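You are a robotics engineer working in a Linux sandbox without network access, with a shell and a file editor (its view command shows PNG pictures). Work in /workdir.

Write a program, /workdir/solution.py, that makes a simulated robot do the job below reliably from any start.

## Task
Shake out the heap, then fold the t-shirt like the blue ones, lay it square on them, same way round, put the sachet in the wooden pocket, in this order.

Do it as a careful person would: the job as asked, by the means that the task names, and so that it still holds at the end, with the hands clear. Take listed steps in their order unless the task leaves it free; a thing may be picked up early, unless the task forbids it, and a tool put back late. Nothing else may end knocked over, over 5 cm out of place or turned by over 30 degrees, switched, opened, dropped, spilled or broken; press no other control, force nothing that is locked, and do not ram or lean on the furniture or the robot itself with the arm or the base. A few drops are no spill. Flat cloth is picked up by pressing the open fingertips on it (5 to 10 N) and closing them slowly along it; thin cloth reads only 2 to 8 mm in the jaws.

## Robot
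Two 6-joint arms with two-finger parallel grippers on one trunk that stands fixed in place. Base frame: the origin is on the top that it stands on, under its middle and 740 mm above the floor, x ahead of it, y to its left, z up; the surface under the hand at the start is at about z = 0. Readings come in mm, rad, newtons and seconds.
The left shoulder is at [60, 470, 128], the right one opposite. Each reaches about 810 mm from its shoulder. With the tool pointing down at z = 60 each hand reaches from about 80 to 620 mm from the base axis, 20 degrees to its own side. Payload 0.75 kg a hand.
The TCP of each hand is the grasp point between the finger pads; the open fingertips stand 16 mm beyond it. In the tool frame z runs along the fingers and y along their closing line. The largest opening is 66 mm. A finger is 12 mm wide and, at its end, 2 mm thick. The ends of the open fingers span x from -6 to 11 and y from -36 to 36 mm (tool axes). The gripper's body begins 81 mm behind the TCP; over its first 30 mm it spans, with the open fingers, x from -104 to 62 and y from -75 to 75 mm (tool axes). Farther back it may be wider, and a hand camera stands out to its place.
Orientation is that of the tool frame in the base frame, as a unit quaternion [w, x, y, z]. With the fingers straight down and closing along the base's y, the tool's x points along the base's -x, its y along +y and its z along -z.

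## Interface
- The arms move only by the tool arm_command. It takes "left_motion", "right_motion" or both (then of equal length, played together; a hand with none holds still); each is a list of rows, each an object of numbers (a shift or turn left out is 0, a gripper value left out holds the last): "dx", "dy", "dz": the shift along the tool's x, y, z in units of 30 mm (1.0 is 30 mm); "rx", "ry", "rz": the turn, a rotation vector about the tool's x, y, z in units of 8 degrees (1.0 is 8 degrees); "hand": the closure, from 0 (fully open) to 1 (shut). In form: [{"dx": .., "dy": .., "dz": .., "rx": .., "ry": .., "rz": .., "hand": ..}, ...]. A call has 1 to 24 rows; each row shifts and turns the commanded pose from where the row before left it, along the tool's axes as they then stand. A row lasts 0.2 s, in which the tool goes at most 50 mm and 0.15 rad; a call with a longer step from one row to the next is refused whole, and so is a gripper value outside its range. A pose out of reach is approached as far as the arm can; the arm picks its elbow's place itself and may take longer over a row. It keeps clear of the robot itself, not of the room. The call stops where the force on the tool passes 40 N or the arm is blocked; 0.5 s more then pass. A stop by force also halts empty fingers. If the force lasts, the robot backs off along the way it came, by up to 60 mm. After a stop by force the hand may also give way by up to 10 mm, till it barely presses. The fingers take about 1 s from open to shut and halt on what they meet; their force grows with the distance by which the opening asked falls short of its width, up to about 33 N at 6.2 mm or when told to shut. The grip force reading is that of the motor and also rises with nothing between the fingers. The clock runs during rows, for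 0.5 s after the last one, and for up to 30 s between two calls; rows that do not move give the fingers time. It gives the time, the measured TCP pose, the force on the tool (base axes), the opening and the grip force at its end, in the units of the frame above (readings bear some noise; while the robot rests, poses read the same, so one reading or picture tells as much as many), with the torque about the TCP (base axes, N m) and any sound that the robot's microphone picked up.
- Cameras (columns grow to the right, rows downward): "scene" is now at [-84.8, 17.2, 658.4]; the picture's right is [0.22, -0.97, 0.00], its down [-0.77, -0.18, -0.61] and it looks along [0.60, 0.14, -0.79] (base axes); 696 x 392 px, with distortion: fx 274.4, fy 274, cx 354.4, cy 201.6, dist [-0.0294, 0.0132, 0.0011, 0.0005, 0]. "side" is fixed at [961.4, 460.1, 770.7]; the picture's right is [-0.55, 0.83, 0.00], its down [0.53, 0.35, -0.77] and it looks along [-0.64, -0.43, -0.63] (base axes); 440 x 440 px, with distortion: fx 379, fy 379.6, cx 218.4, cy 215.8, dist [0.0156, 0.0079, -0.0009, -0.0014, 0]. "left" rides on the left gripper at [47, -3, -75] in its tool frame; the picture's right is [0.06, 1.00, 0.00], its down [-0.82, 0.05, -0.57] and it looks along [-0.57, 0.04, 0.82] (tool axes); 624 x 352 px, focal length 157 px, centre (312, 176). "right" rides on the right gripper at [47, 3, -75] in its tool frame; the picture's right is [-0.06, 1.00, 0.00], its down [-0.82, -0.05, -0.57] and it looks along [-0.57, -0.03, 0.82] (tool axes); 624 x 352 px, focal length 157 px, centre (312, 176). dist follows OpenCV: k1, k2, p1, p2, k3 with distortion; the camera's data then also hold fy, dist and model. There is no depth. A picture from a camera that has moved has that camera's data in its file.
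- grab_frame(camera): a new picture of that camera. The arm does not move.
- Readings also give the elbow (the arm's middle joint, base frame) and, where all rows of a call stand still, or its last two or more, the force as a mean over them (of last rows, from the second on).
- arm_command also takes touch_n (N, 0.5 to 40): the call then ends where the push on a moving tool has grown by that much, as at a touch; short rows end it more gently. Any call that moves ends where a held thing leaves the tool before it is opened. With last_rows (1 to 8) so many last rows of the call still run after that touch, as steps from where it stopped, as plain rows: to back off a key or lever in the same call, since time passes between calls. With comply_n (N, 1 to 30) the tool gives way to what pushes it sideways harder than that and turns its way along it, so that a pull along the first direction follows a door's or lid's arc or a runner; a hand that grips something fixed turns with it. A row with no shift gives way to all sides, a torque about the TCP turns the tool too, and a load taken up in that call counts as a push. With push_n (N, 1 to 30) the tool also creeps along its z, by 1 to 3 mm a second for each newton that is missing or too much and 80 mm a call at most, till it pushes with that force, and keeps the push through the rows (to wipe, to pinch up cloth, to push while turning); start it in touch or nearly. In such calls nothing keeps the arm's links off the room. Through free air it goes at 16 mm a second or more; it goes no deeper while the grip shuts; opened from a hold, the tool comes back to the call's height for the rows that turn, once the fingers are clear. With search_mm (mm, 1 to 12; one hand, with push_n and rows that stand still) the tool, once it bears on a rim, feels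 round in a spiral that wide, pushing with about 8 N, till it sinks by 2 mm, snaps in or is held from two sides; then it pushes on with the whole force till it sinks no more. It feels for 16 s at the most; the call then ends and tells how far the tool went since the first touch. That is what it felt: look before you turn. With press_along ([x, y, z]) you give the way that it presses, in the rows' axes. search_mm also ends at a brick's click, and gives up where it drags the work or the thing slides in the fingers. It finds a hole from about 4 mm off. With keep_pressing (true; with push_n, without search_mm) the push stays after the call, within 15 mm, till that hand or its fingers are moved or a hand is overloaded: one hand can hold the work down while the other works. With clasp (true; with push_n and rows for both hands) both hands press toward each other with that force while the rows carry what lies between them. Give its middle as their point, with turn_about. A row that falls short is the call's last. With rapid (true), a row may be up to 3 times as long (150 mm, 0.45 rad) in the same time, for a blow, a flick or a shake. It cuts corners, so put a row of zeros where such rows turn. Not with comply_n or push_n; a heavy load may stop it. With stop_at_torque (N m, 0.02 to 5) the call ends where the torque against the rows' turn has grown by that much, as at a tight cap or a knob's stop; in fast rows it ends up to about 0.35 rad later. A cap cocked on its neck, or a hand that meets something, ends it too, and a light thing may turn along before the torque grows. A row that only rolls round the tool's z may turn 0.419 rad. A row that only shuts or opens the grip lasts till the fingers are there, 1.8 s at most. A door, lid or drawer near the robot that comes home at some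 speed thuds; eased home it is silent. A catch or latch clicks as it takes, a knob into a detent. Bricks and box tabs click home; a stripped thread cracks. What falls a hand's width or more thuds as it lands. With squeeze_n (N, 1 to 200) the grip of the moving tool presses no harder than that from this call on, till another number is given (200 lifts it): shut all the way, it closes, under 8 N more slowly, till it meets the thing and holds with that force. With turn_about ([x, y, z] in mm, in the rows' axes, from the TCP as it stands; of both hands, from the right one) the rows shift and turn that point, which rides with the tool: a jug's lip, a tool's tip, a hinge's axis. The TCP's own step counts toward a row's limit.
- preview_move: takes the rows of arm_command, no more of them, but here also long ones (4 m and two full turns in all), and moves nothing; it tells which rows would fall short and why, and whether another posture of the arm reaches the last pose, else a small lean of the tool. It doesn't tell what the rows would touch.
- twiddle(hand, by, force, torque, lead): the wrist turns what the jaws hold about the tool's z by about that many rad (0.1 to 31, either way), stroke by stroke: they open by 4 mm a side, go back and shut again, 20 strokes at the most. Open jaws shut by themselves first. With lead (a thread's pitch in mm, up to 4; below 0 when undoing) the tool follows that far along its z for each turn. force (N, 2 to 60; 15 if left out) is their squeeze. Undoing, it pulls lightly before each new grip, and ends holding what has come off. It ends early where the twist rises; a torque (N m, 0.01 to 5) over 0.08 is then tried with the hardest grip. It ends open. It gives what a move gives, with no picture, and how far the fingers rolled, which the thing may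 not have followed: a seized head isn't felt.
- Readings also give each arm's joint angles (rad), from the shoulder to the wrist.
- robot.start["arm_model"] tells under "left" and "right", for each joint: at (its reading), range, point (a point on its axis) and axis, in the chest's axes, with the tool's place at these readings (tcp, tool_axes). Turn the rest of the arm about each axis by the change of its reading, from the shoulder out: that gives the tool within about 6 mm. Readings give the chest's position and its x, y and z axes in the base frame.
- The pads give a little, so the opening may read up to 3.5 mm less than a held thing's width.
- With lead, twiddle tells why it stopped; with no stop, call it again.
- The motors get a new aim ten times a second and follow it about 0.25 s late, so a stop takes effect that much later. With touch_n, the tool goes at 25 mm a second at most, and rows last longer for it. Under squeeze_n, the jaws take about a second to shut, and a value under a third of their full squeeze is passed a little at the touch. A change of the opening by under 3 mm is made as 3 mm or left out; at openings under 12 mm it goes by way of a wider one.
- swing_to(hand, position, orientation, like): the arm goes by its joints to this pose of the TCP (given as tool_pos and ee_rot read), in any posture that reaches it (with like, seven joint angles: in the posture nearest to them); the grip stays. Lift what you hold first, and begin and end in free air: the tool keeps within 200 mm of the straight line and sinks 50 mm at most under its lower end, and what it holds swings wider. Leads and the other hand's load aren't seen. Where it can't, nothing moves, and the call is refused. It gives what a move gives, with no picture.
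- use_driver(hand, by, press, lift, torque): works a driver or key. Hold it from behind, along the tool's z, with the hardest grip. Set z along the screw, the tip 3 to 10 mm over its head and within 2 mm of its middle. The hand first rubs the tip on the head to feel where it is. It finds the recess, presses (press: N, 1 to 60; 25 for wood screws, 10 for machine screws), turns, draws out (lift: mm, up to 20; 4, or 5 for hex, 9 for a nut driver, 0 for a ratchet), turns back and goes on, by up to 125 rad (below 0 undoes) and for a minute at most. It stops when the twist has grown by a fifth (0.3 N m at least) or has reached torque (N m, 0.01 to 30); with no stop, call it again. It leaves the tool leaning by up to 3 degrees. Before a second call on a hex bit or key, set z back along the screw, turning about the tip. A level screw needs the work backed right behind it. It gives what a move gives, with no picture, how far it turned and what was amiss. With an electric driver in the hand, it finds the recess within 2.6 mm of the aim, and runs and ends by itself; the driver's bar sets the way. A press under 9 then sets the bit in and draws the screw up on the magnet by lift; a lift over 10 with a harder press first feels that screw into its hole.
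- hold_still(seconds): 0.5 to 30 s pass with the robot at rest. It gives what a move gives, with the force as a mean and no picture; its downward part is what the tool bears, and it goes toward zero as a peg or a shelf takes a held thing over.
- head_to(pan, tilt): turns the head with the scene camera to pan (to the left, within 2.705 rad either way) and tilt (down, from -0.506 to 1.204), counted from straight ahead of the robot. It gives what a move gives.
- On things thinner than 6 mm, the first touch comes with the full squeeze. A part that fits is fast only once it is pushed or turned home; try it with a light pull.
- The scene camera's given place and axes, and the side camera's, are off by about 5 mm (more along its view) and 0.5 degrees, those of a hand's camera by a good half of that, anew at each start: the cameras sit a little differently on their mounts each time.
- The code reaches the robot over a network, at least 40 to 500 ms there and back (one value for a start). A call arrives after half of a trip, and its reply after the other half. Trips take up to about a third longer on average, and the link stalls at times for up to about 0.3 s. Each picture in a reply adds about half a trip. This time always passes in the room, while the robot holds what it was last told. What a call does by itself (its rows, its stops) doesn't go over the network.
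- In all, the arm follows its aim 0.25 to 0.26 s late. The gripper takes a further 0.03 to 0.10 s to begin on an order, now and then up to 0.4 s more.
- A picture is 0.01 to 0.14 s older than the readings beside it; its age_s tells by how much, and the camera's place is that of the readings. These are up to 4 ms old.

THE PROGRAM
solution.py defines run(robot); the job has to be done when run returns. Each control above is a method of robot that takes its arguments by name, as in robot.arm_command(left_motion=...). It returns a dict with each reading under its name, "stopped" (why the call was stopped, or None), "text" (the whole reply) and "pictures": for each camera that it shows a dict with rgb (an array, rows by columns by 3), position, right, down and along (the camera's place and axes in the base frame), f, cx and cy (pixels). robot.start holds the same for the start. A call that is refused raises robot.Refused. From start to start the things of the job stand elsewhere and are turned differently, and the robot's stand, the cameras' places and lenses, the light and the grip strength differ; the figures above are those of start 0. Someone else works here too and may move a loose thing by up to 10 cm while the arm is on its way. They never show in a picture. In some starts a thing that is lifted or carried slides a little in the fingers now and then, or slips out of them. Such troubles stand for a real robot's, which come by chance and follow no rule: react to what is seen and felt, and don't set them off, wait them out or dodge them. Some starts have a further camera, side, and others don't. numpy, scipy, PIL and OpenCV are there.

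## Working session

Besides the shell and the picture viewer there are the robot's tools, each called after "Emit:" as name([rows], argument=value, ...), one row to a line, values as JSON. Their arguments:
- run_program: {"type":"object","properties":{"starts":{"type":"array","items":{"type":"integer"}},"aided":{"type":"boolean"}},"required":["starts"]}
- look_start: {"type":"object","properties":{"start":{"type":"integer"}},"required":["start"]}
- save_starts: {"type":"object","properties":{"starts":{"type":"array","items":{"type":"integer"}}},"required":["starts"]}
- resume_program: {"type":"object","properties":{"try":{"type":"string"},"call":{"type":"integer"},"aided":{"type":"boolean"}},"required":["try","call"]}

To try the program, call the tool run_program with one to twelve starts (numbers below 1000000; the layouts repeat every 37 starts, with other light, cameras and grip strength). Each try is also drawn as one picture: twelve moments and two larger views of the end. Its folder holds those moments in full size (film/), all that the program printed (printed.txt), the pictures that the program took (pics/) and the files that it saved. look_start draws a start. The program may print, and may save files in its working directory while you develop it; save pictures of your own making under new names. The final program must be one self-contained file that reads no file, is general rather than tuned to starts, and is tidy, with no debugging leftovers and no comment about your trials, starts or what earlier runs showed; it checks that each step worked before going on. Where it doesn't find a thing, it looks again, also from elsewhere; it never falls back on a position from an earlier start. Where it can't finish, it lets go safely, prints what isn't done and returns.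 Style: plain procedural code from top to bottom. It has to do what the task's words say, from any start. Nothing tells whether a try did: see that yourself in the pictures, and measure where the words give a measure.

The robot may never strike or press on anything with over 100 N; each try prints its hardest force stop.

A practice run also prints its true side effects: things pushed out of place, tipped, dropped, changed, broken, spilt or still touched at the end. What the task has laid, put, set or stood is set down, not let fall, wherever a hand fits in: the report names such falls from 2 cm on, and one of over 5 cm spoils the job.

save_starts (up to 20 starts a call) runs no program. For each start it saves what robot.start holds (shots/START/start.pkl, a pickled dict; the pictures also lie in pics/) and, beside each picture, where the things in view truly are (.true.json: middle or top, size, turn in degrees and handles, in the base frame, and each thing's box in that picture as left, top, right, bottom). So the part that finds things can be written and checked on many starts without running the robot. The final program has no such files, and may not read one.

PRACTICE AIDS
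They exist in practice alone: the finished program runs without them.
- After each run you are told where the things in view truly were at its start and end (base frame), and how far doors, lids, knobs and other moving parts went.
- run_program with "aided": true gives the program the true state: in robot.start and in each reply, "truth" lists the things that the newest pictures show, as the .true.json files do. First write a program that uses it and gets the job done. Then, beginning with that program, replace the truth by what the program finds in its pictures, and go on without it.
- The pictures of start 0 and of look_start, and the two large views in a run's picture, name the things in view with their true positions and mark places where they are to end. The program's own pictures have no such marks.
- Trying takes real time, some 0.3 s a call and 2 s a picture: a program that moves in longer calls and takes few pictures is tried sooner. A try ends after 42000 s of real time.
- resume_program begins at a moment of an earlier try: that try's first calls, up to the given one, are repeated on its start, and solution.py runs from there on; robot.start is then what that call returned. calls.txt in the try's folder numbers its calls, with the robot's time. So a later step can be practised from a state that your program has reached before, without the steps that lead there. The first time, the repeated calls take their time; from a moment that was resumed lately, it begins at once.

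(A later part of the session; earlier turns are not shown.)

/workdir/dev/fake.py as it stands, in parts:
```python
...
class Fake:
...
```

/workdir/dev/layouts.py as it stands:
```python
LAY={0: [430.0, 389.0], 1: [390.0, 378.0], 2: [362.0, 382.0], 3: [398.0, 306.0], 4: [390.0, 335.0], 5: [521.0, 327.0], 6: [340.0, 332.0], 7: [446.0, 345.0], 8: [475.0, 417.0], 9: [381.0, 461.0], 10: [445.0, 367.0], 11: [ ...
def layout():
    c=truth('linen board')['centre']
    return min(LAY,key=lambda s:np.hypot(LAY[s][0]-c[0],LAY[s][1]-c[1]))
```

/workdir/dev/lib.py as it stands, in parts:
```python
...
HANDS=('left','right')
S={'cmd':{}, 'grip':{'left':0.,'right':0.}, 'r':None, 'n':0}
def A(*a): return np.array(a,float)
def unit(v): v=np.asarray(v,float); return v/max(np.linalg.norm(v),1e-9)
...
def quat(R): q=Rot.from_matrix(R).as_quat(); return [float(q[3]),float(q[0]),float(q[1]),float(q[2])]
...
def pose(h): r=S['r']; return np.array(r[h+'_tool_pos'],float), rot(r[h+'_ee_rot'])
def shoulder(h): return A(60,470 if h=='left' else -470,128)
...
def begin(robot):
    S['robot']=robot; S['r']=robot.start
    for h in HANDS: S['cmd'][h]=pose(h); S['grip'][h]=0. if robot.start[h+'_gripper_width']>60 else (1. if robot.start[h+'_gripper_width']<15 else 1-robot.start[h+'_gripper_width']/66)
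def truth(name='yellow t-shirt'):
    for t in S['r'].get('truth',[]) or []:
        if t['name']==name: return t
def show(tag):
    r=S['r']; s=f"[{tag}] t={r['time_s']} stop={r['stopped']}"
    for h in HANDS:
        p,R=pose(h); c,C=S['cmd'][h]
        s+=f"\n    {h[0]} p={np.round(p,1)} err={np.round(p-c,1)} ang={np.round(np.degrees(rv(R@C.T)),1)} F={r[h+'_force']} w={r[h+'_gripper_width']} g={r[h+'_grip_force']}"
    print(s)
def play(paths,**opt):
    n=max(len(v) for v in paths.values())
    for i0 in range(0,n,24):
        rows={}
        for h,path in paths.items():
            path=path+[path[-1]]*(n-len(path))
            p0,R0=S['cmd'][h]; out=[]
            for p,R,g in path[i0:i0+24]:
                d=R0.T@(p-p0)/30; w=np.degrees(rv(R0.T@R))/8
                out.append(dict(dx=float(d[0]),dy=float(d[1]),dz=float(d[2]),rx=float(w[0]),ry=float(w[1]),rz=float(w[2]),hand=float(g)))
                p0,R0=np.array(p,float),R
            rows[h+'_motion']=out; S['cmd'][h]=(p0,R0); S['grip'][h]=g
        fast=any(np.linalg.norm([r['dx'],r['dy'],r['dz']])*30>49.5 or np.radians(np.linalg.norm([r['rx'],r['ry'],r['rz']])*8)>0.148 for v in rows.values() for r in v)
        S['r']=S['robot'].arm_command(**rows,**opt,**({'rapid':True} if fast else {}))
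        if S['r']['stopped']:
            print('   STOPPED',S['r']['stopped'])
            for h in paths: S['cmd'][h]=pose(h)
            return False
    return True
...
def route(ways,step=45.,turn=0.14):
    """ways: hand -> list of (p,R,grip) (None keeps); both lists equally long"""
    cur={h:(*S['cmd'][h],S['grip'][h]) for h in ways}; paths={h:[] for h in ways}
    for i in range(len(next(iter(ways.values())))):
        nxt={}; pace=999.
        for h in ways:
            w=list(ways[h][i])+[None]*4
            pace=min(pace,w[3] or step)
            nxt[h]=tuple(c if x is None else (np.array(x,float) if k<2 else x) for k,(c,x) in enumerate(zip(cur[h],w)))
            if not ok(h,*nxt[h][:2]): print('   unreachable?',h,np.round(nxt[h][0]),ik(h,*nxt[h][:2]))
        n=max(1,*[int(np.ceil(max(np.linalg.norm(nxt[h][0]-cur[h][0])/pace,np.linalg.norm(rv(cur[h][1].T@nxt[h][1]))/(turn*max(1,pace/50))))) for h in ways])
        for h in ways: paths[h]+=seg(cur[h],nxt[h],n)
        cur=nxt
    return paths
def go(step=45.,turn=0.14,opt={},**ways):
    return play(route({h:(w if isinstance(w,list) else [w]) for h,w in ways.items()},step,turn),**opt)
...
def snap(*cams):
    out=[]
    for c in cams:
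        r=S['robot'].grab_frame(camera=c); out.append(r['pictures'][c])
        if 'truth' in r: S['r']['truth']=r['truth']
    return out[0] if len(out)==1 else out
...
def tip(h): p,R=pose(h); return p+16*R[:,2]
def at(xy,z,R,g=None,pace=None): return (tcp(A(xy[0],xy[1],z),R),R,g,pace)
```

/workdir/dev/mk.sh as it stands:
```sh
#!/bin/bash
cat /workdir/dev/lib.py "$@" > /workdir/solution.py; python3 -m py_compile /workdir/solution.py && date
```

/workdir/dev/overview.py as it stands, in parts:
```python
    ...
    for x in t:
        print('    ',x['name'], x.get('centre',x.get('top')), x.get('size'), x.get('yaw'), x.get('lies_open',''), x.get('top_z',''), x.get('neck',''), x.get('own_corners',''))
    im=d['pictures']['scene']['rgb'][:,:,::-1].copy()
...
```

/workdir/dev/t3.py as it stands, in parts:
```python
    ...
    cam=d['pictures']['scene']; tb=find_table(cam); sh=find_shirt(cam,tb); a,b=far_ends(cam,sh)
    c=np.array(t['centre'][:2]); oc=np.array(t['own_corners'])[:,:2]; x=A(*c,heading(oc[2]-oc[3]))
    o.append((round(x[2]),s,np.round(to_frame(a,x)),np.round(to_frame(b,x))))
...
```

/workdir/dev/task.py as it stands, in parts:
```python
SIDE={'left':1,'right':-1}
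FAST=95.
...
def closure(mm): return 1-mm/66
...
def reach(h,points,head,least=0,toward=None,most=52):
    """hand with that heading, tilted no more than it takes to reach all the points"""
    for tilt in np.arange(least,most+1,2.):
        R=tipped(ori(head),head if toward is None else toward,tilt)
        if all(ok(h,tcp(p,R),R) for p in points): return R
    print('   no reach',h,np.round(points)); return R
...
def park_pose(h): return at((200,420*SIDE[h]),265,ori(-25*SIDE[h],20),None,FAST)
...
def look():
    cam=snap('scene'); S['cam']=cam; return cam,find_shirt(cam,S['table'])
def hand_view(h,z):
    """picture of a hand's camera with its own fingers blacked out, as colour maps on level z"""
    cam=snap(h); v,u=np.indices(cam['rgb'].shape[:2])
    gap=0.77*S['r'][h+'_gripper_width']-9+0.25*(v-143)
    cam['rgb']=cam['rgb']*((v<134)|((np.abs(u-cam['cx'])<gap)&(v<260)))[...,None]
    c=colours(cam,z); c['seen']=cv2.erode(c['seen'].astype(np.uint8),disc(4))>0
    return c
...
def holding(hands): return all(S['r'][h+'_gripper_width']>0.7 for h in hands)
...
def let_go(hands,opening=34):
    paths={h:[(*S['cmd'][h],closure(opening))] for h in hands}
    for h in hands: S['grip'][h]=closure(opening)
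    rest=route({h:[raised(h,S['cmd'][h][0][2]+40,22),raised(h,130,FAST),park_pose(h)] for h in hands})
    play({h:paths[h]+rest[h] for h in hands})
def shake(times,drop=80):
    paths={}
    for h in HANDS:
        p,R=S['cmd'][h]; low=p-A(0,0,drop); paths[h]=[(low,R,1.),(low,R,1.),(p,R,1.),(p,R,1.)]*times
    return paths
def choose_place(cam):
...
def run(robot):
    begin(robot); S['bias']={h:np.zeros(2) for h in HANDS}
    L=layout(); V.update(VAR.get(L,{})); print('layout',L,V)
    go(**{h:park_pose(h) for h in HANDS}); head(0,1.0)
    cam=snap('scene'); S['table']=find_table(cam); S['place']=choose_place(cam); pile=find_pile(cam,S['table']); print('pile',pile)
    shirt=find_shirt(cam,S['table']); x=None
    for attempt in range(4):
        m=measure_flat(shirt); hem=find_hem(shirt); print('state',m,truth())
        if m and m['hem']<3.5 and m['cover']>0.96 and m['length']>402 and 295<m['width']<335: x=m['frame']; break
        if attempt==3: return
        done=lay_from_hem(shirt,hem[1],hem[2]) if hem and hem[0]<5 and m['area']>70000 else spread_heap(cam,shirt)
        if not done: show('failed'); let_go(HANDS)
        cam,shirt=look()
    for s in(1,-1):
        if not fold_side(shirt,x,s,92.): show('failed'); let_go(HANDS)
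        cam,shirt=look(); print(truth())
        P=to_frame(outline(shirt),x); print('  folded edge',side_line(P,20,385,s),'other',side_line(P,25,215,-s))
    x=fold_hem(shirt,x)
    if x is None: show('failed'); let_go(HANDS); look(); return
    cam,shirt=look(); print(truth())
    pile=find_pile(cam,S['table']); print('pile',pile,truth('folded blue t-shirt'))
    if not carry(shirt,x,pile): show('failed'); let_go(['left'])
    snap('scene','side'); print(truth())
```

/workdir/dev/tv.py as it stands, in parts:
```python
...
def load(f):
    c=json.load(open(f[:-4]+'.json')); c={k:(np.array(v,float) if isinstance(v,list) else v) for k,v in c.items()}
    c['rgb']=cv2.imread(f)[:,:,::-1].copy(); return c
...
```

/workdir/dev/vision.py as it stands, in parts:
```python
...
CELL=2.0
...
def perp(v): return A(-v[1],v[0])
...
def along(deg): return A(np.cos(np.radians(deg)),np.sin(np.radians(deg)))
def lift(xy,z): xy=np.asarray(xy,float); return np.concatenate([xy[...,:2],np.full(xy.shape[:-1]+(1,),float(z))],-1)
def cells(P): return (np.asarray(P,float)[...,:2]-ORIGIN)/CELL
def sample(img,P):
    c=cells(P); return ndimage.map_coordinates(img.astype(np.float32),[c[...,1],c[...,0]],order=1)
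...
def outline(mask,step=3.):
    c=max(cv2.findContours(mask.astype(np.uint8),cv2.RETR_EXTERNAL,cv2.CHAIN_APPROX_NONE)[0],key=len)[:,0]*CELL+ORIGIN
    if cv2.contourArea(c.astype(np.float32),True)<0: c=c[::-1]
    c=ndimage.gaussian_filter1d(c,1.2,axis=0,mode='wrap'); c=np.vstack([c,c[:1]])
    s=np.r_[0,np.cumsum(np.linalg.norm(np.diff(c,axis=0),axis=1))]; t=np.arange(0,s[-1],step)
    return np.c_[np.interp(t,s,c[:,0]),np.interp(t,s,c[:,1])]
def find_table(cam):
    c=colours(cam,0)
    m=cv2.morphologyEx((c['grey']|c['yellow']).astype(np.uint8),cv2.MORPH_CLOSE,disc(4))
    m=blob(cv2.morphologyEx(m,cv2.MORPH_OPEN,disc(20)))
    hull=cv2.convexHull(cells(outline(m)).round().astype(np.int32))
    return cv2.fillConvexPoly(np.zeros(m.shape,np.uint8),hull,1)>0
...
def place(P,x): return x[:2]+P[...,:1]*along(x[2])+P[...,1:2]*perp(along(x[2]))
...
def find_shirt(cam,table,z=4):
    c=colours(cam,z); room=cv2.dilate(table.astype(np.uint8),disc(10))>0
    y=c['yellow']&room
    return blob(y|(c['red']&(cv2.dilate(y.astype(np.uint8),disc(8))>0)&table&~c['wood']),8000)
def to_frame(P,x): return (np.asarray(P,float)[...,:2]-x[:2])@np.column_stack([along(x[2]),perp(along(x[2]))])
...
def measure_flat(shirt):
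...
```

```bash
cd /workdir; python3 - <<'E'
s=open('dev/lib.py').read()
s=s.replace("def A(*a)","""def log(*a):
    with open('log.txt','a') as f: print(*a,file=f)
def A(*a)""",1)
s=s.replace("    print(s)\n","    log(s)\n").replace("print('   STOPPED'","log('   STOPPED'").replace("print('   unreachable?'","log('   unreachable?'")
s=s.replace("""    for h in HANDS:
        p,R=pose(h); c,C=S['cmd'][h]
        s+=""","""    for h in hands:
        p,R=pose(h); c,C=S['cmd'][h]
        s+=""").replace("def show(tag):","def show(tag,hands=HANDS):")
s=s.replace("""        if S['r']['stopped']:""","""        if any(w in S['r']['text'] for w in('short','reach','clear of')): log('   TEXT',S['r']['text'][:400])
        if S['r']['stopped']:""")
open('dev/lib.py','w').write(s)
s=open('dev/task.py').read()
s=s.replace("print(","log(")
i=s.index("VAR={17"); open('dev/task.py','w').write(s[:i]); open('dev/run007.py','w').write(s[i:])
E
cat > dev/e3.py <<'E'
def tr():
    t=truth()
    if t: log('   truth top',t['top_z'],'own',t['own_corners'],'neck',t['neck'],'open',t['lies_open'])
def resync(hands):
    for h in hands:
        p,R=pose(h); c,C=S['cmd'][h]
        if np.linalg.norm(p-c)>13: log('   RESYNC',h,np.round(p-c)); S['cmd'][h]=(p,R)
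def edge_along(c,p,out,span=30):
    """where the yellow ends on the line through p along out"""
    s=np.arange(-span,span,1.); P=p+s[:,None]*out
    y=np.mean([sample(c['yellow'],P+k*perp(out)) for k in(-4,0,4)],0); seen=np.mean([sample(c['seen'],P+k*perp(out)) for k in(-4,0,4)],0)
    score=np.cumsum((y-0.5)*seen); i=score.argmax()
    return s[i] if 2<i<len(s)-3 else None
def edge_pinch(shirt,G,surface=3.,z=3.,pics=True):
    """G: hand -> edge point, out, R, bite, gap, optional side (outward) and inset"""
    mid=lambda g,e:e+g['out']*(g['gap']-g['bite'])/2
    ways={}
    for h,g in G.items():
        p=mid(g,g['edge'])+S['bias'][h]; d=p-S['cmd'][h][0][:2]; c=closure(g['bite']+g['gap'])
        ways[h]=[at(p-0.15*d,surface+90,g['R'],c,FAST),at(p,surface+36,g['R'],c)]
    go(**ways); resync(G); T={}
    for h,g in G.items():
        c=hand_view(h,z); S['bias'][h]=match_colours(h,c,shirt,g['edge']); e=g['edge']+S['bias'][h]
        if 'side' in g:
            d=edge_along(c,e-g['out']*g['bite']*0.8+g['side']*g['inset'],g['side'],18); log('   side',d)
            if d is not None: e=e+g['side']*d
        d=edge_along(c,e,g['out'],18); log('   edge',d)
        if d is not None: e=e+g['out']*d
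        g['found']=e-S['bias'][h]; T[h]=mid(g,e)
    go(**{h:at(T[h],surface+12,G[h]['R'],None,20) for h in G}); show('low',G)
    ways={}
    for h,g in G.items():
        err=tip(h)[:2]-T[h]; out=unit(T[h]-shoulder(h)[:2]); depth=np.linalg.norm(T[h]-shoulder(h)[:2])/75
        g['depth']=depth; g['off']=np.clip(err,-6,6)+1.5*out
        ways[h]=at(T[h]-g['off'],surface-depth,g['R'],None,12)
    go(**ways); show('down',G); log('   miss',{h:np.round(tip(h)[:2]-T[h],1) for h in G})
    if pics: snap(*G)
    paths={}
    for h,g in G.items():
        p,Rh=S['cmd'][h]
        p=p-A(0,0,np.clip((g.get('F',7)-S['r'][h+'_force'][2])*g['depth']/5,-6,10))
        paths[h]=[(p,Rh,S['grip'][h]),(p,Rh,1.)]
    play(paths,squeeze_n=30); show('pinch',G)
    if pics: snap(*G)
    return holding(G)
def match_colours(h,c,shirt,target):
    prior=S['bias'][h]; i,j=cells(target+prior).round().astype(int); n,m=55,14
    cut=lambda img,r:np.pad(img.astype(np.float32),r)[j:j+2*r+1,i:i+2*r+1]
    k=(np.arange(-n,n+1)*CELL)**2
    weight=cut(c['seen'],n)*np.exp(-(k[:,None]+k)/(2*50.**2)).astype(np.float32)
    mine=cut(c['yellow'],n); i,j=cells(target).round().astype(int)
    miss=cv2.matchTemplate(cut(shirt,n+m),weight*(1-2*mine),cv2.TM_CCORR)+(weight*mine).sum()
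    k=(np.arange(-m,m+1)*CELL)**2
    dy,dx=np.unravel_index((miss+0.12*(k[:,None]+k)).argmin(),miss.shape)
    found=prior-A(dx-m,dy-m)*CELL
    log('   match',h,np.round(found,1),'miss',round(float(miss[dy,dx])),'of',round(float(weight.sum())))
    return found
def side_fold(shirt,x,s,v):
    line=v.get('line',96.); U=along(x[2]); W=perp(U)*s
    own='left' if W[1]>0 else 'right'; other=HANDS[own=='left']
    P=to_frame(outline(shirt,2.),x)*[1,s]; world=lambda p:place(A(p[0],p[1]*s),x)
    side=np.median(P[(P[:,0]>15)&(P[:,0]<50)&(P[:,1]>100),1]); inset=v.get('inset',9)
    hem_u=np.median(P[(P[:,0]<40)&(np.abs(P[:,1]-side+18)<7),0])
    su=v.get('su',315); sv=P[np.abs(P[:,0]-su)<5,1].max()
    across=(x[2]+90)%180-90; G={}
    e=world(A(hem_u,side-inset)); head=across-90*SIDE[other]
    G[other]=dict(edge=e,out=-U,side=W,inset=inset,bite=v.get('b1',20),gap=8,R=reach(other,[lift(e,-5),lift(e,50)],head,v.get('t1',8)))
    e=world(A(su,sv))
    if v.get('sleeve','across')=='across': G[own]=dict(edge=e,out=W,bite=v.get('b2',22),gap=9,R=reach(own,[lift(e,-5),lift(e,50)],across,0))
    else: G[own]=dict(edge=e,out=W,bite=26,gap=2,R=reach(own,[lift(e,-5),lift(e,50)],across-90*SIDE[own],30))
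    log('side fold',s,v,'hem',round(hem_u),round(side),'sleeve',round(sv))
    if not edge_pinch(shirt,G): log('   MISSED')
    first,second={}, {}
    for h,g in G.items():
        p=to_frame(g['found'],x)*[1,s]; p=p-A(0,g['bite']/2-g['gap']/2) if h==own else p+A(g['bite']/2-g['gap']/2,0)
        L=p[1]-line-(g['bite']/2 if h==own else 0); k=v.get('k',1.1); over=v.get('over',15)
        pts=[(p[1]-line-0.2*L,0.62*L*k),(0.25*L,L*k),(-0.45*L,0.95*L*k),(-L-over*0.7,0.45*L+12),(-L-over,20),(-L+v.get('back',4),13)]
        turn=[0.1,0.35,0.65,0.9,1,1]; ways=[]
        for (d,z),f in zip(pts,turn):
            xy=world(A(p[0],line+d))+S['bias'][h]
            if h==other: R=reach(h,[lift(xy,z)],head,v.get('t1',8)+f*v.get('turn',35))
            elif v.get('sleeve','across')=='across': R=reach(h,[lift(xy,z)],across,0)
            else: R=reach(h,[lift(xy,z)],across-90*SIDE[own],0,) 
            ways.append(at(xy,z,R,1.,25))
        first[h],second[h]=ways[:2],ways[2:]; log('   L',h,round(L))
    go(**first); show('apex'); snap('left','right','side')
    go(**second); show('over'); snap('left','right','side','scene')
    let_go(HANDS,v.get('open',22))
VAR={9:[{},dict(k=1.3,over=0,back=0,turn=0)],6:[dict(sleeve='along',over=30),dict(b1=14,b2=16,k=1.0,over=8)]}
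def run(robot):
    begin(robot); S['bias']={h:np.zeros(2) for h in HANDS}
    for h in HANDS: S['cmd'][h]=park_pose(h)[:2]
    cam=snap('scene'); L=layout(); S['table']=find_table(cam); shirt=find_shirt(cam,S['table']); m=measure_flat(shirt); x=m['frame']; log(L,m); tr()
    for s,v in zip((1,-1),VAR[L]):
        side_fold(shirt,x,s,v)
        cam,shirt=look(); tr(); snap('side')
        P=to_frame(outline(shirt),x); log('  folded edge',[(u,round((P[np.abs(P[:,0]-u)<5,1]*s).max())) for u in range(20,400,60)])
E
dev/mk.sh dev/layouts.py dev/vision.py dev/task.py dev/e3.py
cat > dev/dry2.py <<'E'
"""dry2.py run pic : run solution.py on the ideal robot, with that scene picture"""
import sys,os; sys.path.insert(0,'/workdir/dev')
from fake import *
from tv import load
r,pic=sys.argv[1:3]; n=int(r.rstrip('/').split('start')[-1])%37
spec=importlib.util.spec_from_file_location('sol','/workdir/solution.py'); m=importlib.util.module_from_spec(spec); spec.loader.exec_module(m)
f=Fake(n); f.start['pictures']['scene']=load(f'{r}/pics/{pic}_scene.png'); m.log=print; m.show=lambda *a:None; f.st['text']=''
for h in m.HANDS: p,R=m.park_pose(h)[:2]; f.st[h+'_tool_pos']=list(p); f.st[h+'_ee_rot']=m.quat(R)
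m.match_colours=lambda *a:np.zeros(2); m.tr=lambda:None
m.run(f); print('time',f.t,'calls',f.n)
E
python3 dev/dry2.py runs/007_start9 039; python3 dev/dry2.py runs/007_start6 037
```

```text
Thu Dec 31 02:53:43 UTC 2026
9 {'frame': array([138.97094395,  -3.96936376,   2.40769993]), 'width': np.float64(315.2389570469989), 'length': np.float64(428.67371871324207), 'cover': 1.0, 'area': np.float64(138136.0), 'hem': np.float64(2.3639932147338527), 'span': (np.float64(-205.35790982946), np.float64(189.40815954689762))}
side fold 1 {} hem 2 154 sleeve 189
   side None
   edge None
   edge 1.0
   miss {'right': array([-0.2, -1.5]), 'left': array([-1.2,  0.9])}
   L right 49
   L left 76
  folded edge [(20, 157), (80, 157), (140, 158), (200, 160), (260, 185), (320, 187), (380, 159)]
side fold -1 {'k': 1.3, 'over': 0, 'back': 0, 'turn': 0} hem -9 157 sleeve 205
   side None
   edge None
   edge None
   miss {'left': array([-0.2,  1.5]), 'right': array([-1.2, -0.9])}
   L left 52
   L right 92
  folded edge [(20, 157), (80, 157), (140, 156), (200, 161), (260, 198), (320, 205), (380, 146)]
time 38.79999999999999 calls 14
6 {'frame': array([103.24157777, -33.4760699 ,  -0.57414077]), 'width': np.float64(321.50577046739477), 'length': np.float64(427.69364695105355), 'cover': 1.0, 'area': np.float64(142780.0), 'hem': np.float64(2.4623491676711278), 'span': (np.float64(-209.7927739388699), np.float64(211.44057596708907))}
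side fold 1 {'sleeve': 'along', 'over': 30} hem -5 160 sleeve 201
   side None
   edge None
   edge None
   miss {'right': array([-0.1, -1.5]), 'left': array([-1.1,  1. ])}
   L right 55
   L left 80
  folded edge [(20, 160), (80, 160), (140, 161), (200, 162), (260, 205), (320, 199), (380, 150)]
side fold -1 {'b1': 14, 'b2': 16, 'k': 1.0, 'over': 8} hem -10 161 sleeve 194
   side None
   edge None
   edge None
   miss {'left': array([-0.1,  1.5]), 'right': array([-1.2, -0.8])}
   L left 56
   L right 86
  folded edge [(20, 162), (80, 160), (140, 161), (200, 163), (260, 208), (320, 192), (380, 151)]
time 38.59999999999998 calls 14
```

Emit:
resume_program(try="007_start9", call=30, aided=true)

```text
start 9: the program ran to its end; ended at 115 s after 45 calls; force stops 0; side effects: none; picture: runs/008_start9/film.png
truly, at the start (base frame, mm): yellow t-shirt middle [424.0, 155.0, 32.0], its own corners (two of the hem, then the upper outer ends) [[500.0, 178.0, 1.0], [432.0, 153.0, 1.0], [353.0, 240.0, 1.0], [495.0, 93.0, 1.0]], the middle of its top edge [337.0, 158.0, 5.0], 21% lying open; sachet middle [429.0, -315.0, 11.0], turned 131.0 degrees; wooden pocket top [252.0, 461.0, 8.0], turned 90.0 degrees; folded blue t-shirt middle [430.0, 458.0, 39.0], turned 91.0 degrees; linen board middle [381.0, 461.0, 13.0], turned 90.0 degrees; folded blue t-shirt middle [428.0, 463.0, 18.0], turned 89.0 degrees
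truly, at the end (base frame, mm): yellow t-shirt middle [340.0, 6.0, 10.0], its own corners (two of the hem, then the upper outer ends) [[129.0, -65.0, 17.0], [135.0, 48.0, 20.0], [415.0, 60.0, 13.0], [452.0, 0.0, 8.0]], the middle of its top edge [536.0, 15.0, 4.0], 47% lying open; sachet middle [429.0, -315.0, 11.0], turned 131.0 degrees; wooden pocket top [252.0, 461.0, 8.0], turned 90.0 degrees; linen board middle [381.0, 461.0, 13.0], turned 90.0 degrees; folded blue t-shirt middle [430.0, 458.0, 39.0], turned 91.0 degrees; folded blue t-shirt middle [428.0, 463.0, 18.0], turned 89.0 degrees
```

Emit:
resume_program(try="007_start6", call=30, aided=true)

```text
start 6: the program ran to its end; ended at 112 s after 45 calls; force stops 0; side effects: none; picture: runs/009_start6/film.png
truly, at the start (base frame, mm): yellow t-shirt middle [288.0, 29.0, 32.0], its own corners (two of the hem, then the upper outer ends) [[363.0, 55.0, 1.0], [295.0, 28.0, 1.0], [213.0, 111.0, 1.0], [361.0, -30.0, 1.0]], the middle of its top edge [201.0, 28.0, 5.0], 20% lying open; sachet middle [334.0, -414.0, 11.0], turned -19.0 degrees; wooden pocket top [212.0, 323.0, 8.0], turned 94.0 degrees; folded blue t-shirt middle [389.0, 333.0, 39.0], turned 95.0 degrees; linen board middle [340.0, 332.0, 13.0], turned 94.0 degrees; folded blue t-shirt middle [384.0, 334.0, 18.0], turned 93.0 degrees
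truly, at the end (base frame, mm): yellow t-shirt middle [299.0, -52.0, 12.0], its own corners (two of the hem, then the upper outer ends) [[71.0, -63.0, 24.0], [106.0, 5.0, 33.0], [405.0, -53.0, 19.0], [381.0, -74.0, 30.0]], the middle of its top edge [496.0, -44.0, 2.0], 40% lying open; sachet middle [334.0, -414.0, 11.0], turned -19.0 degrees; wooden pocket top [212.0, 323.0, 8.0], turned 94.0 degrees; folded blue t-shirt middle [389.0, 333.0, 39.0], turned 95.0 degrees; linen board middle [340.0, 332.0, 13.0], turned 94.0 degrees
```

```bash
cd /workdir; ls -la --time-style=full-iso runs | tail -4
```

```text
drwxr-xr-x  4 agent agent 4096 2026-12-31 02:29:35.876794391 +0000 007_start6
drwxr-xr-x  4 agent agent 4096 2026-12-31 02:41:00.392763650 +0000 007_start9
drwxr-xr-x  4 agent agent 4096 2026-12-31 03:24:28.504646523 +0000 008_start9
drwxr-xr-x  4 agent agent 4096 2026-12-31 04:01:22.076547114 +0000 009_start6
```

```bash
cd /workdir; ls runs/008_start9 runs/008_start9/pics | grep -v json | tr '\n' ' '; cut -c1-170 runs/008_start9/log.txt; python3 dev/tv.py -s 600 -c scene -b 60,580,-270,250 -w 3 runs/008_start9 runs/009_start6 -k 0,2,4 -o view/m.png
```

```text
runs/008_start9: calls.txt film film.png log.txt pics printed.txt solution.py  runs/008_start9/pics: 040_scene.png 041_scene.png 043_right.png 044_left.png 048_right.png 049_left.png 051_right.png 052_left.png 055_left.png 056_right.png 057_side.png 059_left.png 060_right.png 062_side.png 063_scene.png 065_scene.png 066_side.png 068_left.png 069_right.png 073_left.png 074_right.png 076_left.png 077_right.png 080_left.png 081_right.png 082_side.png 084_left.png 085_right.png 086_side.png 088_scene.png 090_scene.png 091_side.png 9 {'frame': array([138.33858469,  -4.07202591,   2.44291956]), 'width': np.float64(315.20144801934725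), 'length': np.float64(429.29983228835545), 'cover': 1.0, 'area': np
   truth top 40.0 own [[135.0, -157.0, 5.0], [137.0, 141.0, 8.0], [421.0, 149.0, 7.0], [456.0, -175.0, 6.0]] neck [546.0, 8.0, 2.0] open 0.88
side fold 1 {} hem 3 154 sleeve 189
   match right [0. 8.] miss 27 of 2128
   side 2.0
   edge 1.0
   match left [-10.  -6.] miss 14 of 2103
   edge -3.0
   unreachable? right [140. 148.  31.] [ 1.43237223  1.04388023  0.52485612  0.03172988  1.401204   -0.1837259 ]
[low] t=72.4 stop=None
    r p=[141.4 146.2  34. ] err=[ 1.6 -2.3  3.2] ang=[-0.2 -0.3 -0.3] F=[-1.5, -10.0, -0.7] w=28.1 g=0.0
    l p=[437.2 183.1  36.5] err=[1.8 0.6 5.5] ang=[-0.3 -0.4  0.1] F=[1.6, -0.2, 2.2] w=31.5 g=0.1
   unreachable? right [138. 149.  10.] [ 1.43564166  1.05442202  0.57199247  0.03152714  1.34345139 -0.1822541 ]
[down] t=73.6 stop=None
    r p=[140.5 150.9  18.7] err=[2.5 1.6 8.3] ang=[ 0.5 -0.4 -0.4] F=[0.1, 1.0, 1.8] w=28.1 g=0.1
    l p=[436.7 182.4  21.5] err=[ 4.4 -0.6  8.8] ang=[-0.6 -0.6  0.1] F=[1.4, -0.1, 6.2] w=31.2 g=0.0
   miss {'right': array([0.8, 2.6]), 'left': array([ 1.5, -0.3])}
[pinch] t=76.3 stop=None
    r p=[139.9 150.9  13.3] err=[ 1.9  1.6 11.6] ang=[ 0.5 -0.4 -0.4] F=[-0.8, -8.6, 4.1] w=3.4 g=32.8
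    l p=[435.8 181.1  20.1] err=[ 3.5 -1.9  8.4] ang=[-0.7 -0.6 -0. ] F=[0.7, -1.8, 8.2] w=1.9 g=32.8
   L right 51
   L left 72
[apex] t=79.5 stop=None
    l p=[438.6 118.3  97.3] err=[0.4 1.  1.7] ang=[-0.1  0.1  0.1] F=[-6.6, 5.8, -2.0] w=1.9 g=33.5
    r p=[140.3 106.5  55.8] err=[ -1.3  -0.9 -15.4] ang=[-2.1 -0.  -0.3] F=[1.2, 8.9, -1.1] w=3.4 g=33.2
[over] t=83.8 stop=None
    l p=[441.2  28.1  27.4] err=[-0.7 -2.9 -1.6] ang=[ 0.3 -0.2  0.2] F=[-1.0, 0.7, -0.1] w=1.9 g=32.9
    r p=[144.8  39.9  29.9] err=[ 0.4 -2.3  5.2] ang=[ 0.2 -0.4 -0.1] F=[-0.2, -3.8, 1.9] w=3.4 g=32.8
   truth top 38.0 own [[135.0, -166.0, 5.0], [137.0, 47.0, 19.0], [417.0, 62.0, 13.0], [456.0, -175.0, 7.0]] neck [539.0, 21.0, 2.0] open 0.69
  folded edge [(20, 75), (80, 86), (140, 90), (200, 92), (260, 89), (320, 89), (380, 86)]
side fold -1 {'k': 1.3, 'over': 0, 'back': 0, 'turn': 0} hem -12 163 sleeve 206
   match left [ 0. -8.] miss 27 of 2023
   side -8.0
   edge 0.0
   match right [-6.  0.] miss 42 of 2143
   edge 2.0
[low] t=96.1 stop=None
    l p=[ 138.2 -154.    21.4] err=[-0.3  0.1 -9. ] ang=[ 1.1 -0.5 -0.2] F=[1.1, -8.4, 4.7] w=28.1 g=0.0
    r p=[ 454.3 -190.2   37. ] err=[-1.3  1.8  6. ] ang=[ 0.7 -0.2 -0.2] F=[1.1, 0.6, 2.0] w=31.5 g=0.0
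[down] t=97.4 stop=None
    l p=[ 139.2 -156.4   21. ] err=[ 0.6 -3.5 11.1] ang=[-0.9 -0.7 -0.2] F=[0.3, -5.5, 13.5] w=28.1 g=0.0
    r p=[ 453.8 -193.1   20.5] err=[-1.9  1.8  7.9] ang=[ 0.8 -0.3 -0. ] F=[0.8, 0.2, 2.3] w=31.5 g=0.1
   miss {'left': array([ 0.8, -2.6]), 'right': array([-1.8, -0.8])}
[pinch] t=100.1 stop=None
    l p=[ 146.1 -154.5   21.6] err=[ 7.5 -1.6  5.7] ang=[-0.6 -1.1  0.2] F=[1.9, -0.3, 7.5] w=2.7 g=32.7
    r p=[ 454.5 -192.1   17.1] err=[-1.2  2.8 10.6] ang=[ 1.2 -0.3 -0. ] F=[-0.4, 1.2, 8.1] w=1.5 g=33.0
   L left 50
   L right 95
[apex] t=103.7 stop=None
    l p=[ 140.2 -117.7   57.5] err=[  3.2   0.9 -23.7] ang=[ 1.9 -0.3  0.1] F=[1.9, -12.3, -0.8] w=2.7 g=32.7
    r p=[ 451.1 -113.1  142.7] err=[-1.1 -2.9  3.8] ang=[ 0.5  0.1 -0. ] F=[-5.6, -5.8, -2.0] w=1.5 g=33.1
[over] t=108.2 stop=None
    l p=[135.8 -56.1  23.9] err=[ 1.4 -0.3 -4.9] ang=[ 1.  -0.5  0.1] F=[0.6, -5.5, 6.5] w=2.7 g=33.0
    r p=[440.7   8.9  33.3] err=[-3.1  1.1  4.6] ang=[ 0.1 -0.2  0.1] F=[-6.6, -8.7, -0.4] w=1.5 g=33.1
   truth top 39.0 own [[129.0, -65.0, 17.0], [135.0, 48.0, 20.0], [415.0, 60.0, 13.0], [452.0, 0.0, 8.0]] neck [536.0, 15.0, 4.0] open 0.47
  folded edge [(20, 63), (80, 68), (140, 76), (200, 81), (260, 80), (320, 103), (380, 82)]
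```

View /workdir/view/m.png

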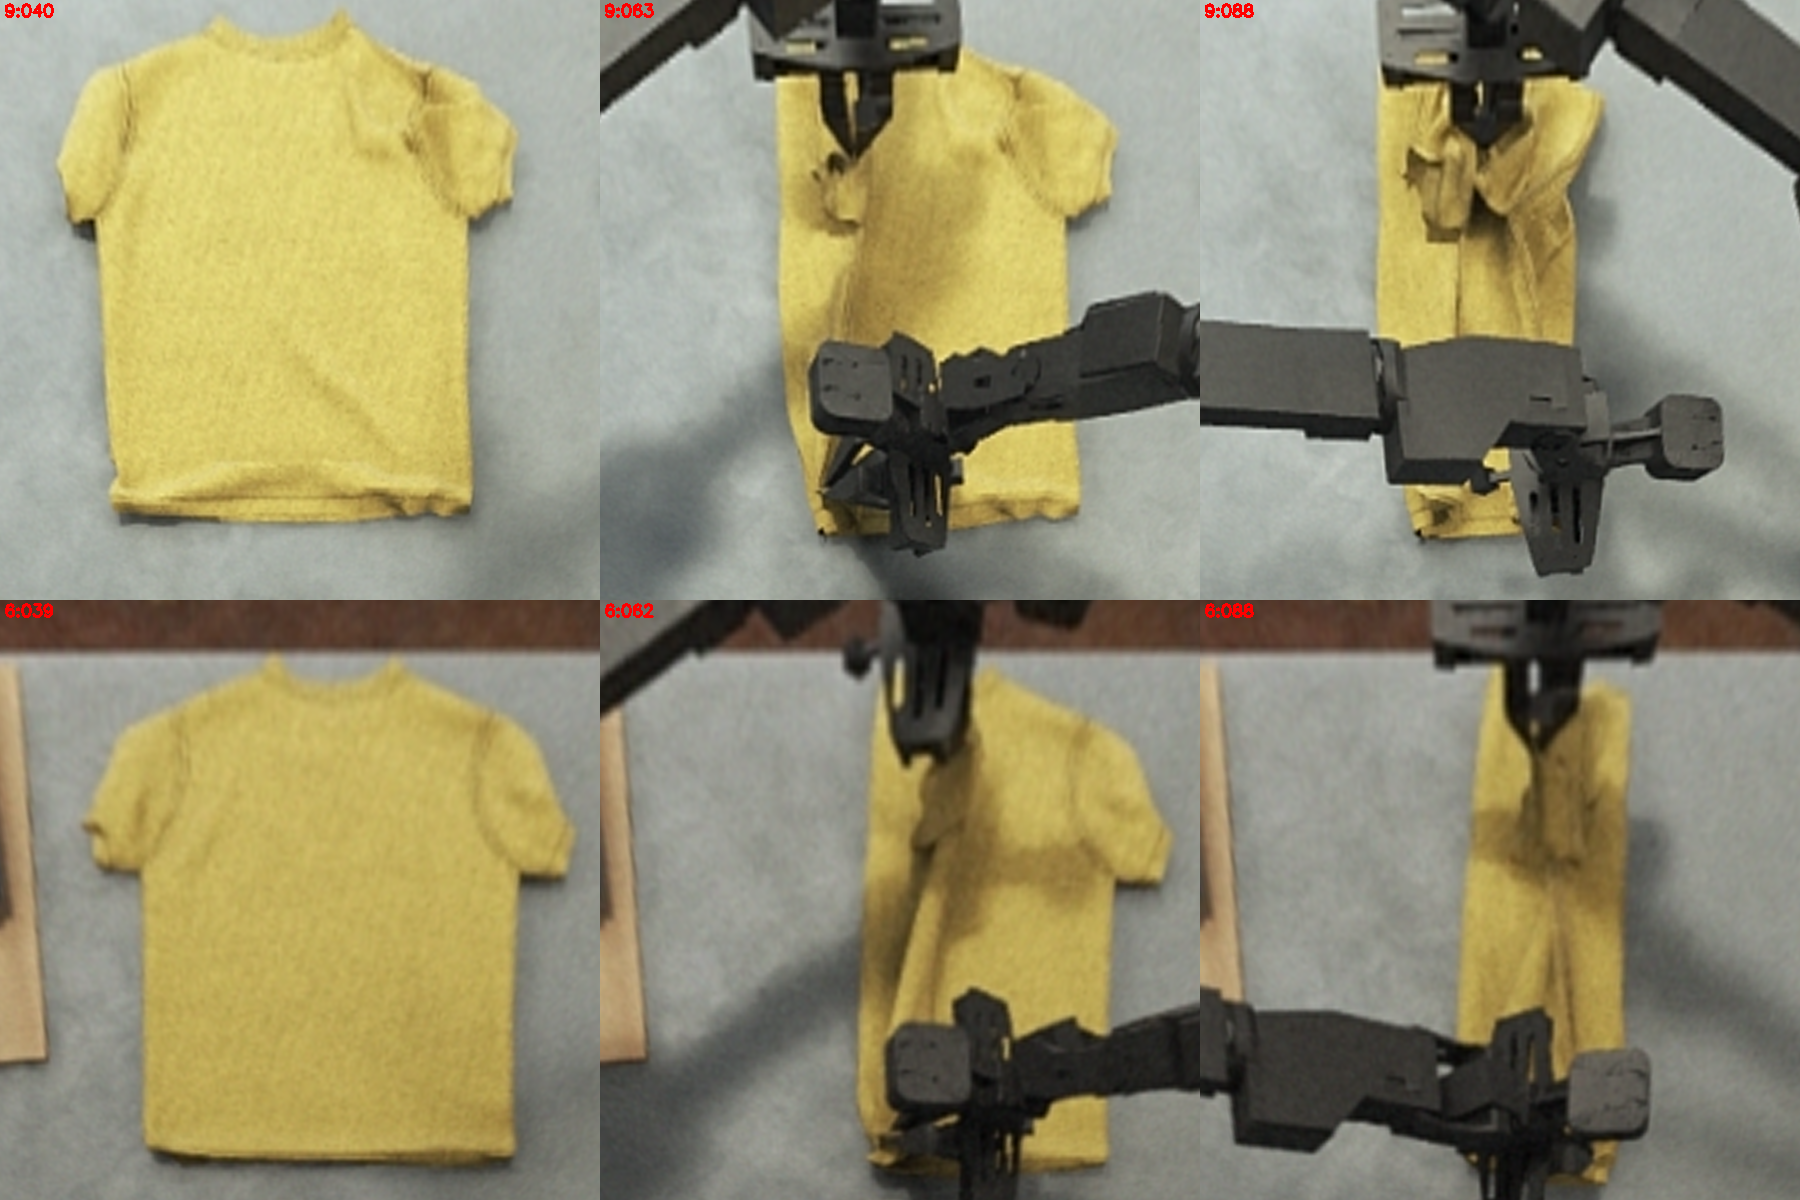

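```bash
cd /workdir; grep -E "side fold|folded|MISS|truth|RESYNC|TEXT|STOP" runs/009_start6/log.txt | cut -c1-170; python3 dev/tv.py -s 480 -c scene -b 60,580,-270,250 -w 4 runs/008_start9 runs/009_start6 -k 3,5 -o view/a.png; python3 - <<'E'
import cv2,numpy as np
R='runs/008_start9/pics/'
a=cv2.imread('view/a.png'); a=np.hstack([a[:480],a[480:]])
rows=[a]
for fs in(('048_right','051_right','056_right','060_right'),('049_left','052_left','055_left','059_left')):
    rows.append(np.hstack([cv2.resize(cv2.imread(R+f+'.png')[0:240,152:472],(480,360),interpolation=cv2.INTER_CUBIC) for f in fs]))
cv2.imwrite('view/m.png',np.vstack(rows))
E
```

```text
   truth top 31.0 own [[93.0, -194.0, 5.0], [107.0, 108.0, 6.0], [395.0, 127.0, 8.0], [376.0, -196.0, 1.0]] neck [504.0, -39.0, 2.0] open 0.92
side fold 1 {'sleeve': 'along', 'over': 30} hem -6 160 sleeve 200
   TEXT time_s: 75.1
   truth top 48.0 own [[89.0, -189.0, 5.0], [106.0, 4.0, 34.0], [408.0, -51.0, 20.0], [372.0, -194.0, 1.0]] neck [499.0, -37.0, 2.0] open 0.6
  folded edge [(20, 58), (80, 62), (140, 59), (200, 59), (260, 54), (320, 53), (380, 48)]
side fold -1 {'b1': 14, 'b2': 16, 'k': 1.0, 'over': 8} hem -14 156 sleeve 189
   RESYNC left [  3. -17.  52.]
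   RESYNC right [-2. -8. 48.]
   TEXT time_s: 105.3
   truth top 57.0 own [[71.0, -63.0, 24.0], [106.0, 5.0, 33.0], [405.0, -53.0, 19.0], [381.0, -74.0, 30.0]] neck [496.0, -44.0, 2.0] open 0.4
  folded edge [(20, 83), (80, 84), (140, 83), (200, 84), (260, 86), (320, 87), (380, 85)]
```

View /workdir/view/m.png

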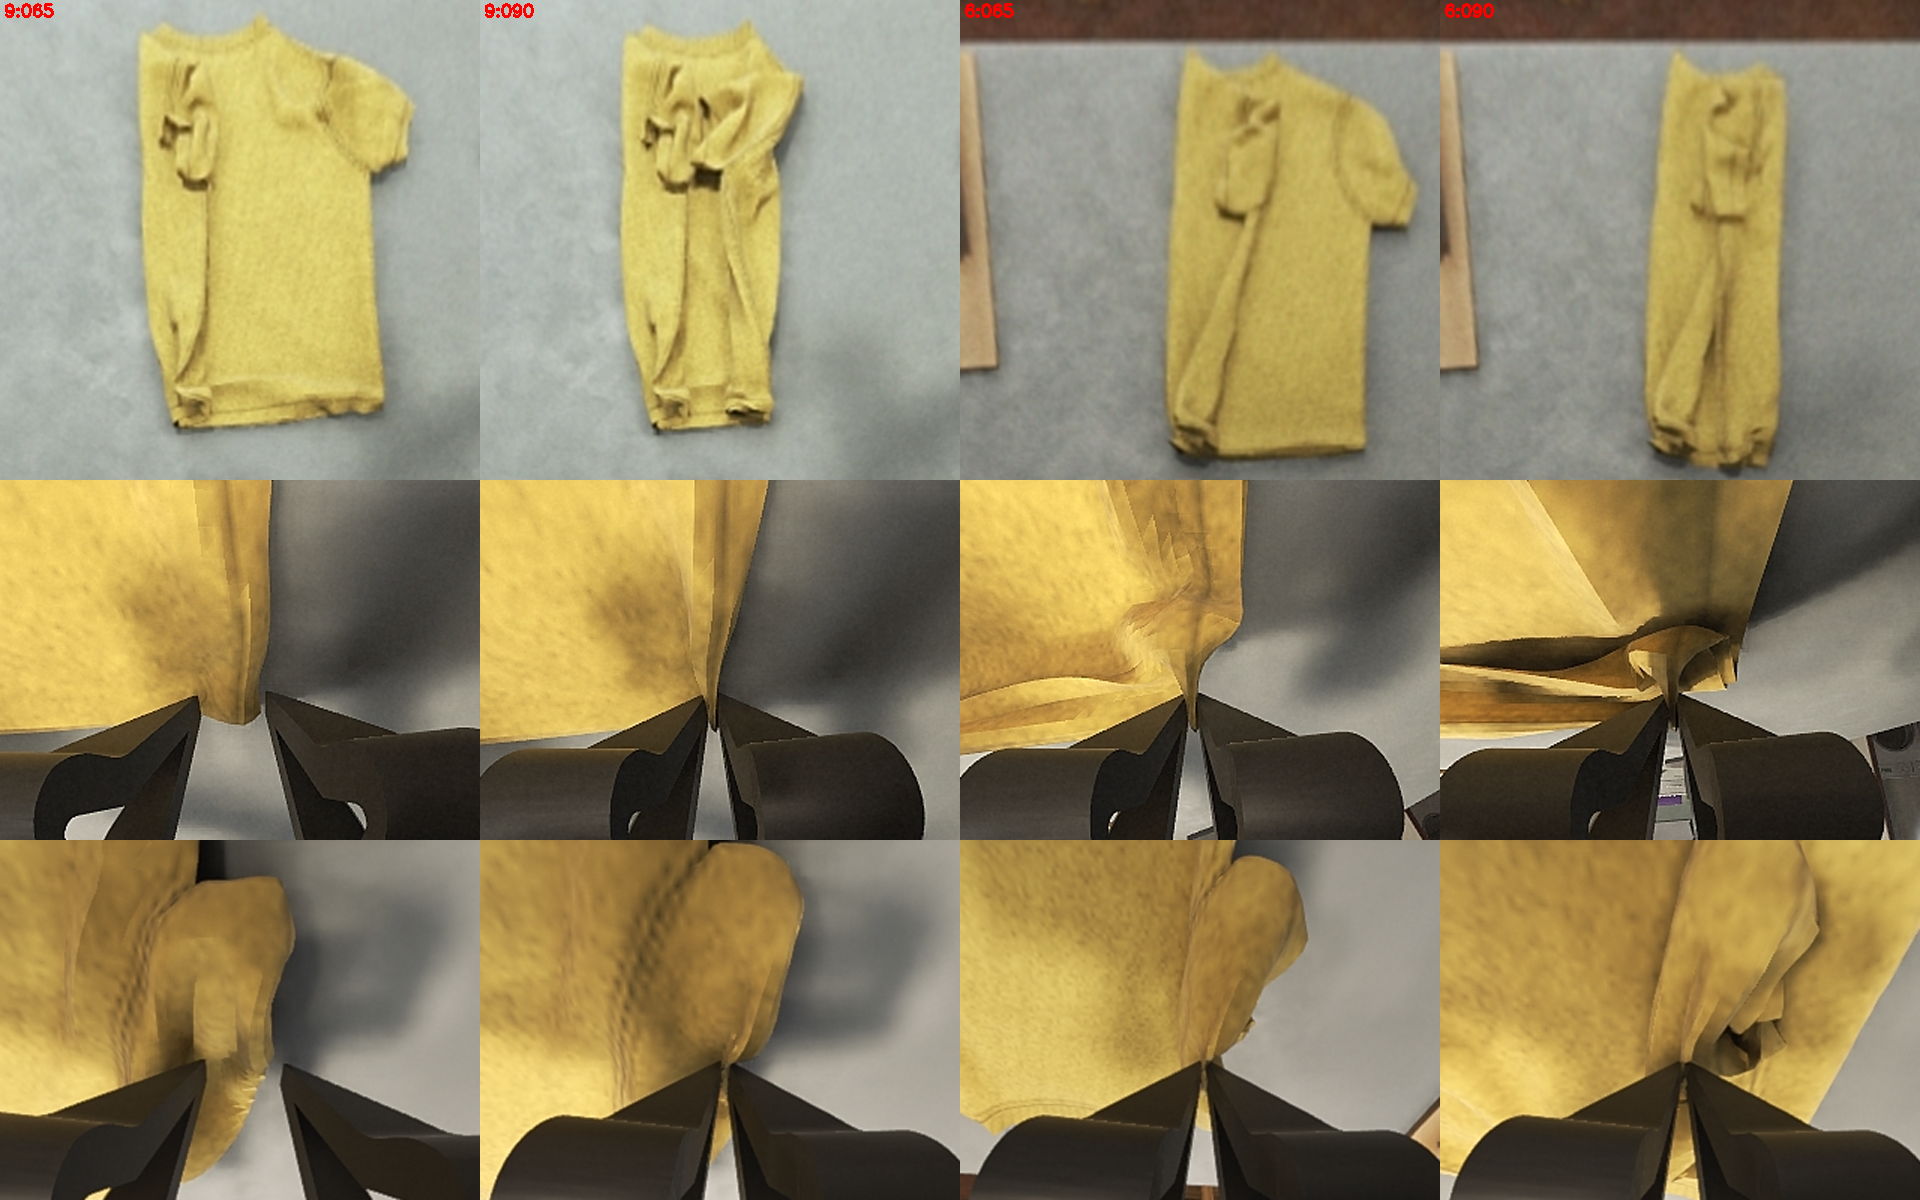

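```bash
cd /workdir; grep -B4 -A14 "TEXT" runs/009_start6/log.txt | cut -c1-200 | head -50; python3 - <<'E'
import cv2,numpy as np,glob
rows=[]
for k in (0,1):
    row=[]
    for s in (17,32,15,6,26,27):
        f=sorted(glob.glob(f'runs/007_start{s}/pics/*_side.png'))[1+k]
        row.append(cv2.resize(cv2.imread(f)[0:340,100:440],(320,320),interpolation=cv2.INTER_AREA))
    rows.append(np.hstack(row))
cv2.imwrite('view/m.png',np.vstack(rows))
E
```

```text
   L left 78
[apex] t=71.9 stop=None
    l p=[416.9  67.2 103.1] err=[-0.1  2.3  0.8] ang=[-0.1  0.1 -0.1] F=[-7.1, 6.7, -2.5] w=3.3 g=14.6
    r p=[108.6  60.1  56.3] err=[  1.2  -1.6 -14.6] ang=[-1.9 -0.6  0.1] F=[1.6, 7.4, -1.7] w=3.3 g=32.8
   TEXT time_s: 75.1
left_tool_pos: [416.1, -46.0, 62.6]
left_ee_rot: [0.104, 0.703, 0.696, -0.106]
left_force: [-7.4, 8.2, -0.6]
left_torque: [0.14, 0.03, -0.04]
left_gripper_width: 3.3
left_grip_force: 14.7
left_joint angles: [0.908, 0.963, 0.0, 0.597, 0.19, 1.351, -0.695]
left_elbow: [231.9, 248.6, 250.2]
right_tool_pos: [107.3, -14.9, 44.6]
right_ee_rot: [-0.251, 0.663, -0.661, -0.248]
right_force: [1
[over] t=75.1 stop=None
    l p=[416.1 -46.   62.6] err=[  0.  -19.6  33.8] ang=[-7.1  0.1 -0. ] F=[-7.4, 8.2, -0.6] w=3.3 g=14.7
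    r p=[107.3 -14.9  44.6] err=[  0.6 -10.9  20.7] ang=[-5.7 -0.3  0.6] F=[1.0, 5.3, -1.7] w=3.3 g=33.1
--
   L right 80
[apex] t=102.4 stop=None
    l p=[  85.6 -131.3   50.8] err=[ -1.4   0.1 -18.3] ang=[1.9 0.1 0.1] F=[1.1, -10.1, 0.3] w=1.8 g=33.3
    r p=[ 407.8 -148.9   95. ] err=[ 1.1 -0.1 -1.4] ang=[ 0.5 -0.1 -0.2] F=[-5.3, -4.4, -1.2] w=2.1 g=33.1
   TEXT time_s: 105.3
left_tool_pos: [94.7, -72.8, 54.9]
left_ee_rot: [0.219, 0.641, 0.697, -0.236]
left_force: [5.1, -24.8, 1.8]
left_torque: [1.23, 0.45, 0.93]
left_gripper_width: 1.8
left_grip_force: 33.2
left_joint angles: [1.491, 0.405, 0.0, 1.756, 0.145, 0.328, -0.12]
left_elbow: [73.9, 298.0, 380.1]
left hand out of reach, approached as far as the arm can: row 6 (row 6: the arm would meet the robot
[over] t=105.3 stop=None
    l p=[ 94.7 -72.8  54.9] err=[  7.  -11.9  31.8] ang=[13.4  3.1  4.1] F=[5.1, -24.8, 1.8] w=1.8 g=33.2
    r p=[410.4 -43.2  64.4] err=[ 2.8  9.1 35.4] ang=[ 0.2 -0.  -0.2] F=[-5.8, -8.0, -1.2] w=2.1 g=33.3
   truth top 57.0 own [[71.0, -63.0, 24.0], [106.0, 5.0, 33.0], [405.0, -53.0, 19.0], [381.0, -74.0, 30.0]] neck [496.0, -44.0, 2.0] open 0.4
  folded edge [(20, 83), (80, 84), (140, 83), (200, 84), (260, 86), (320, 87), (380, 85)]
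```

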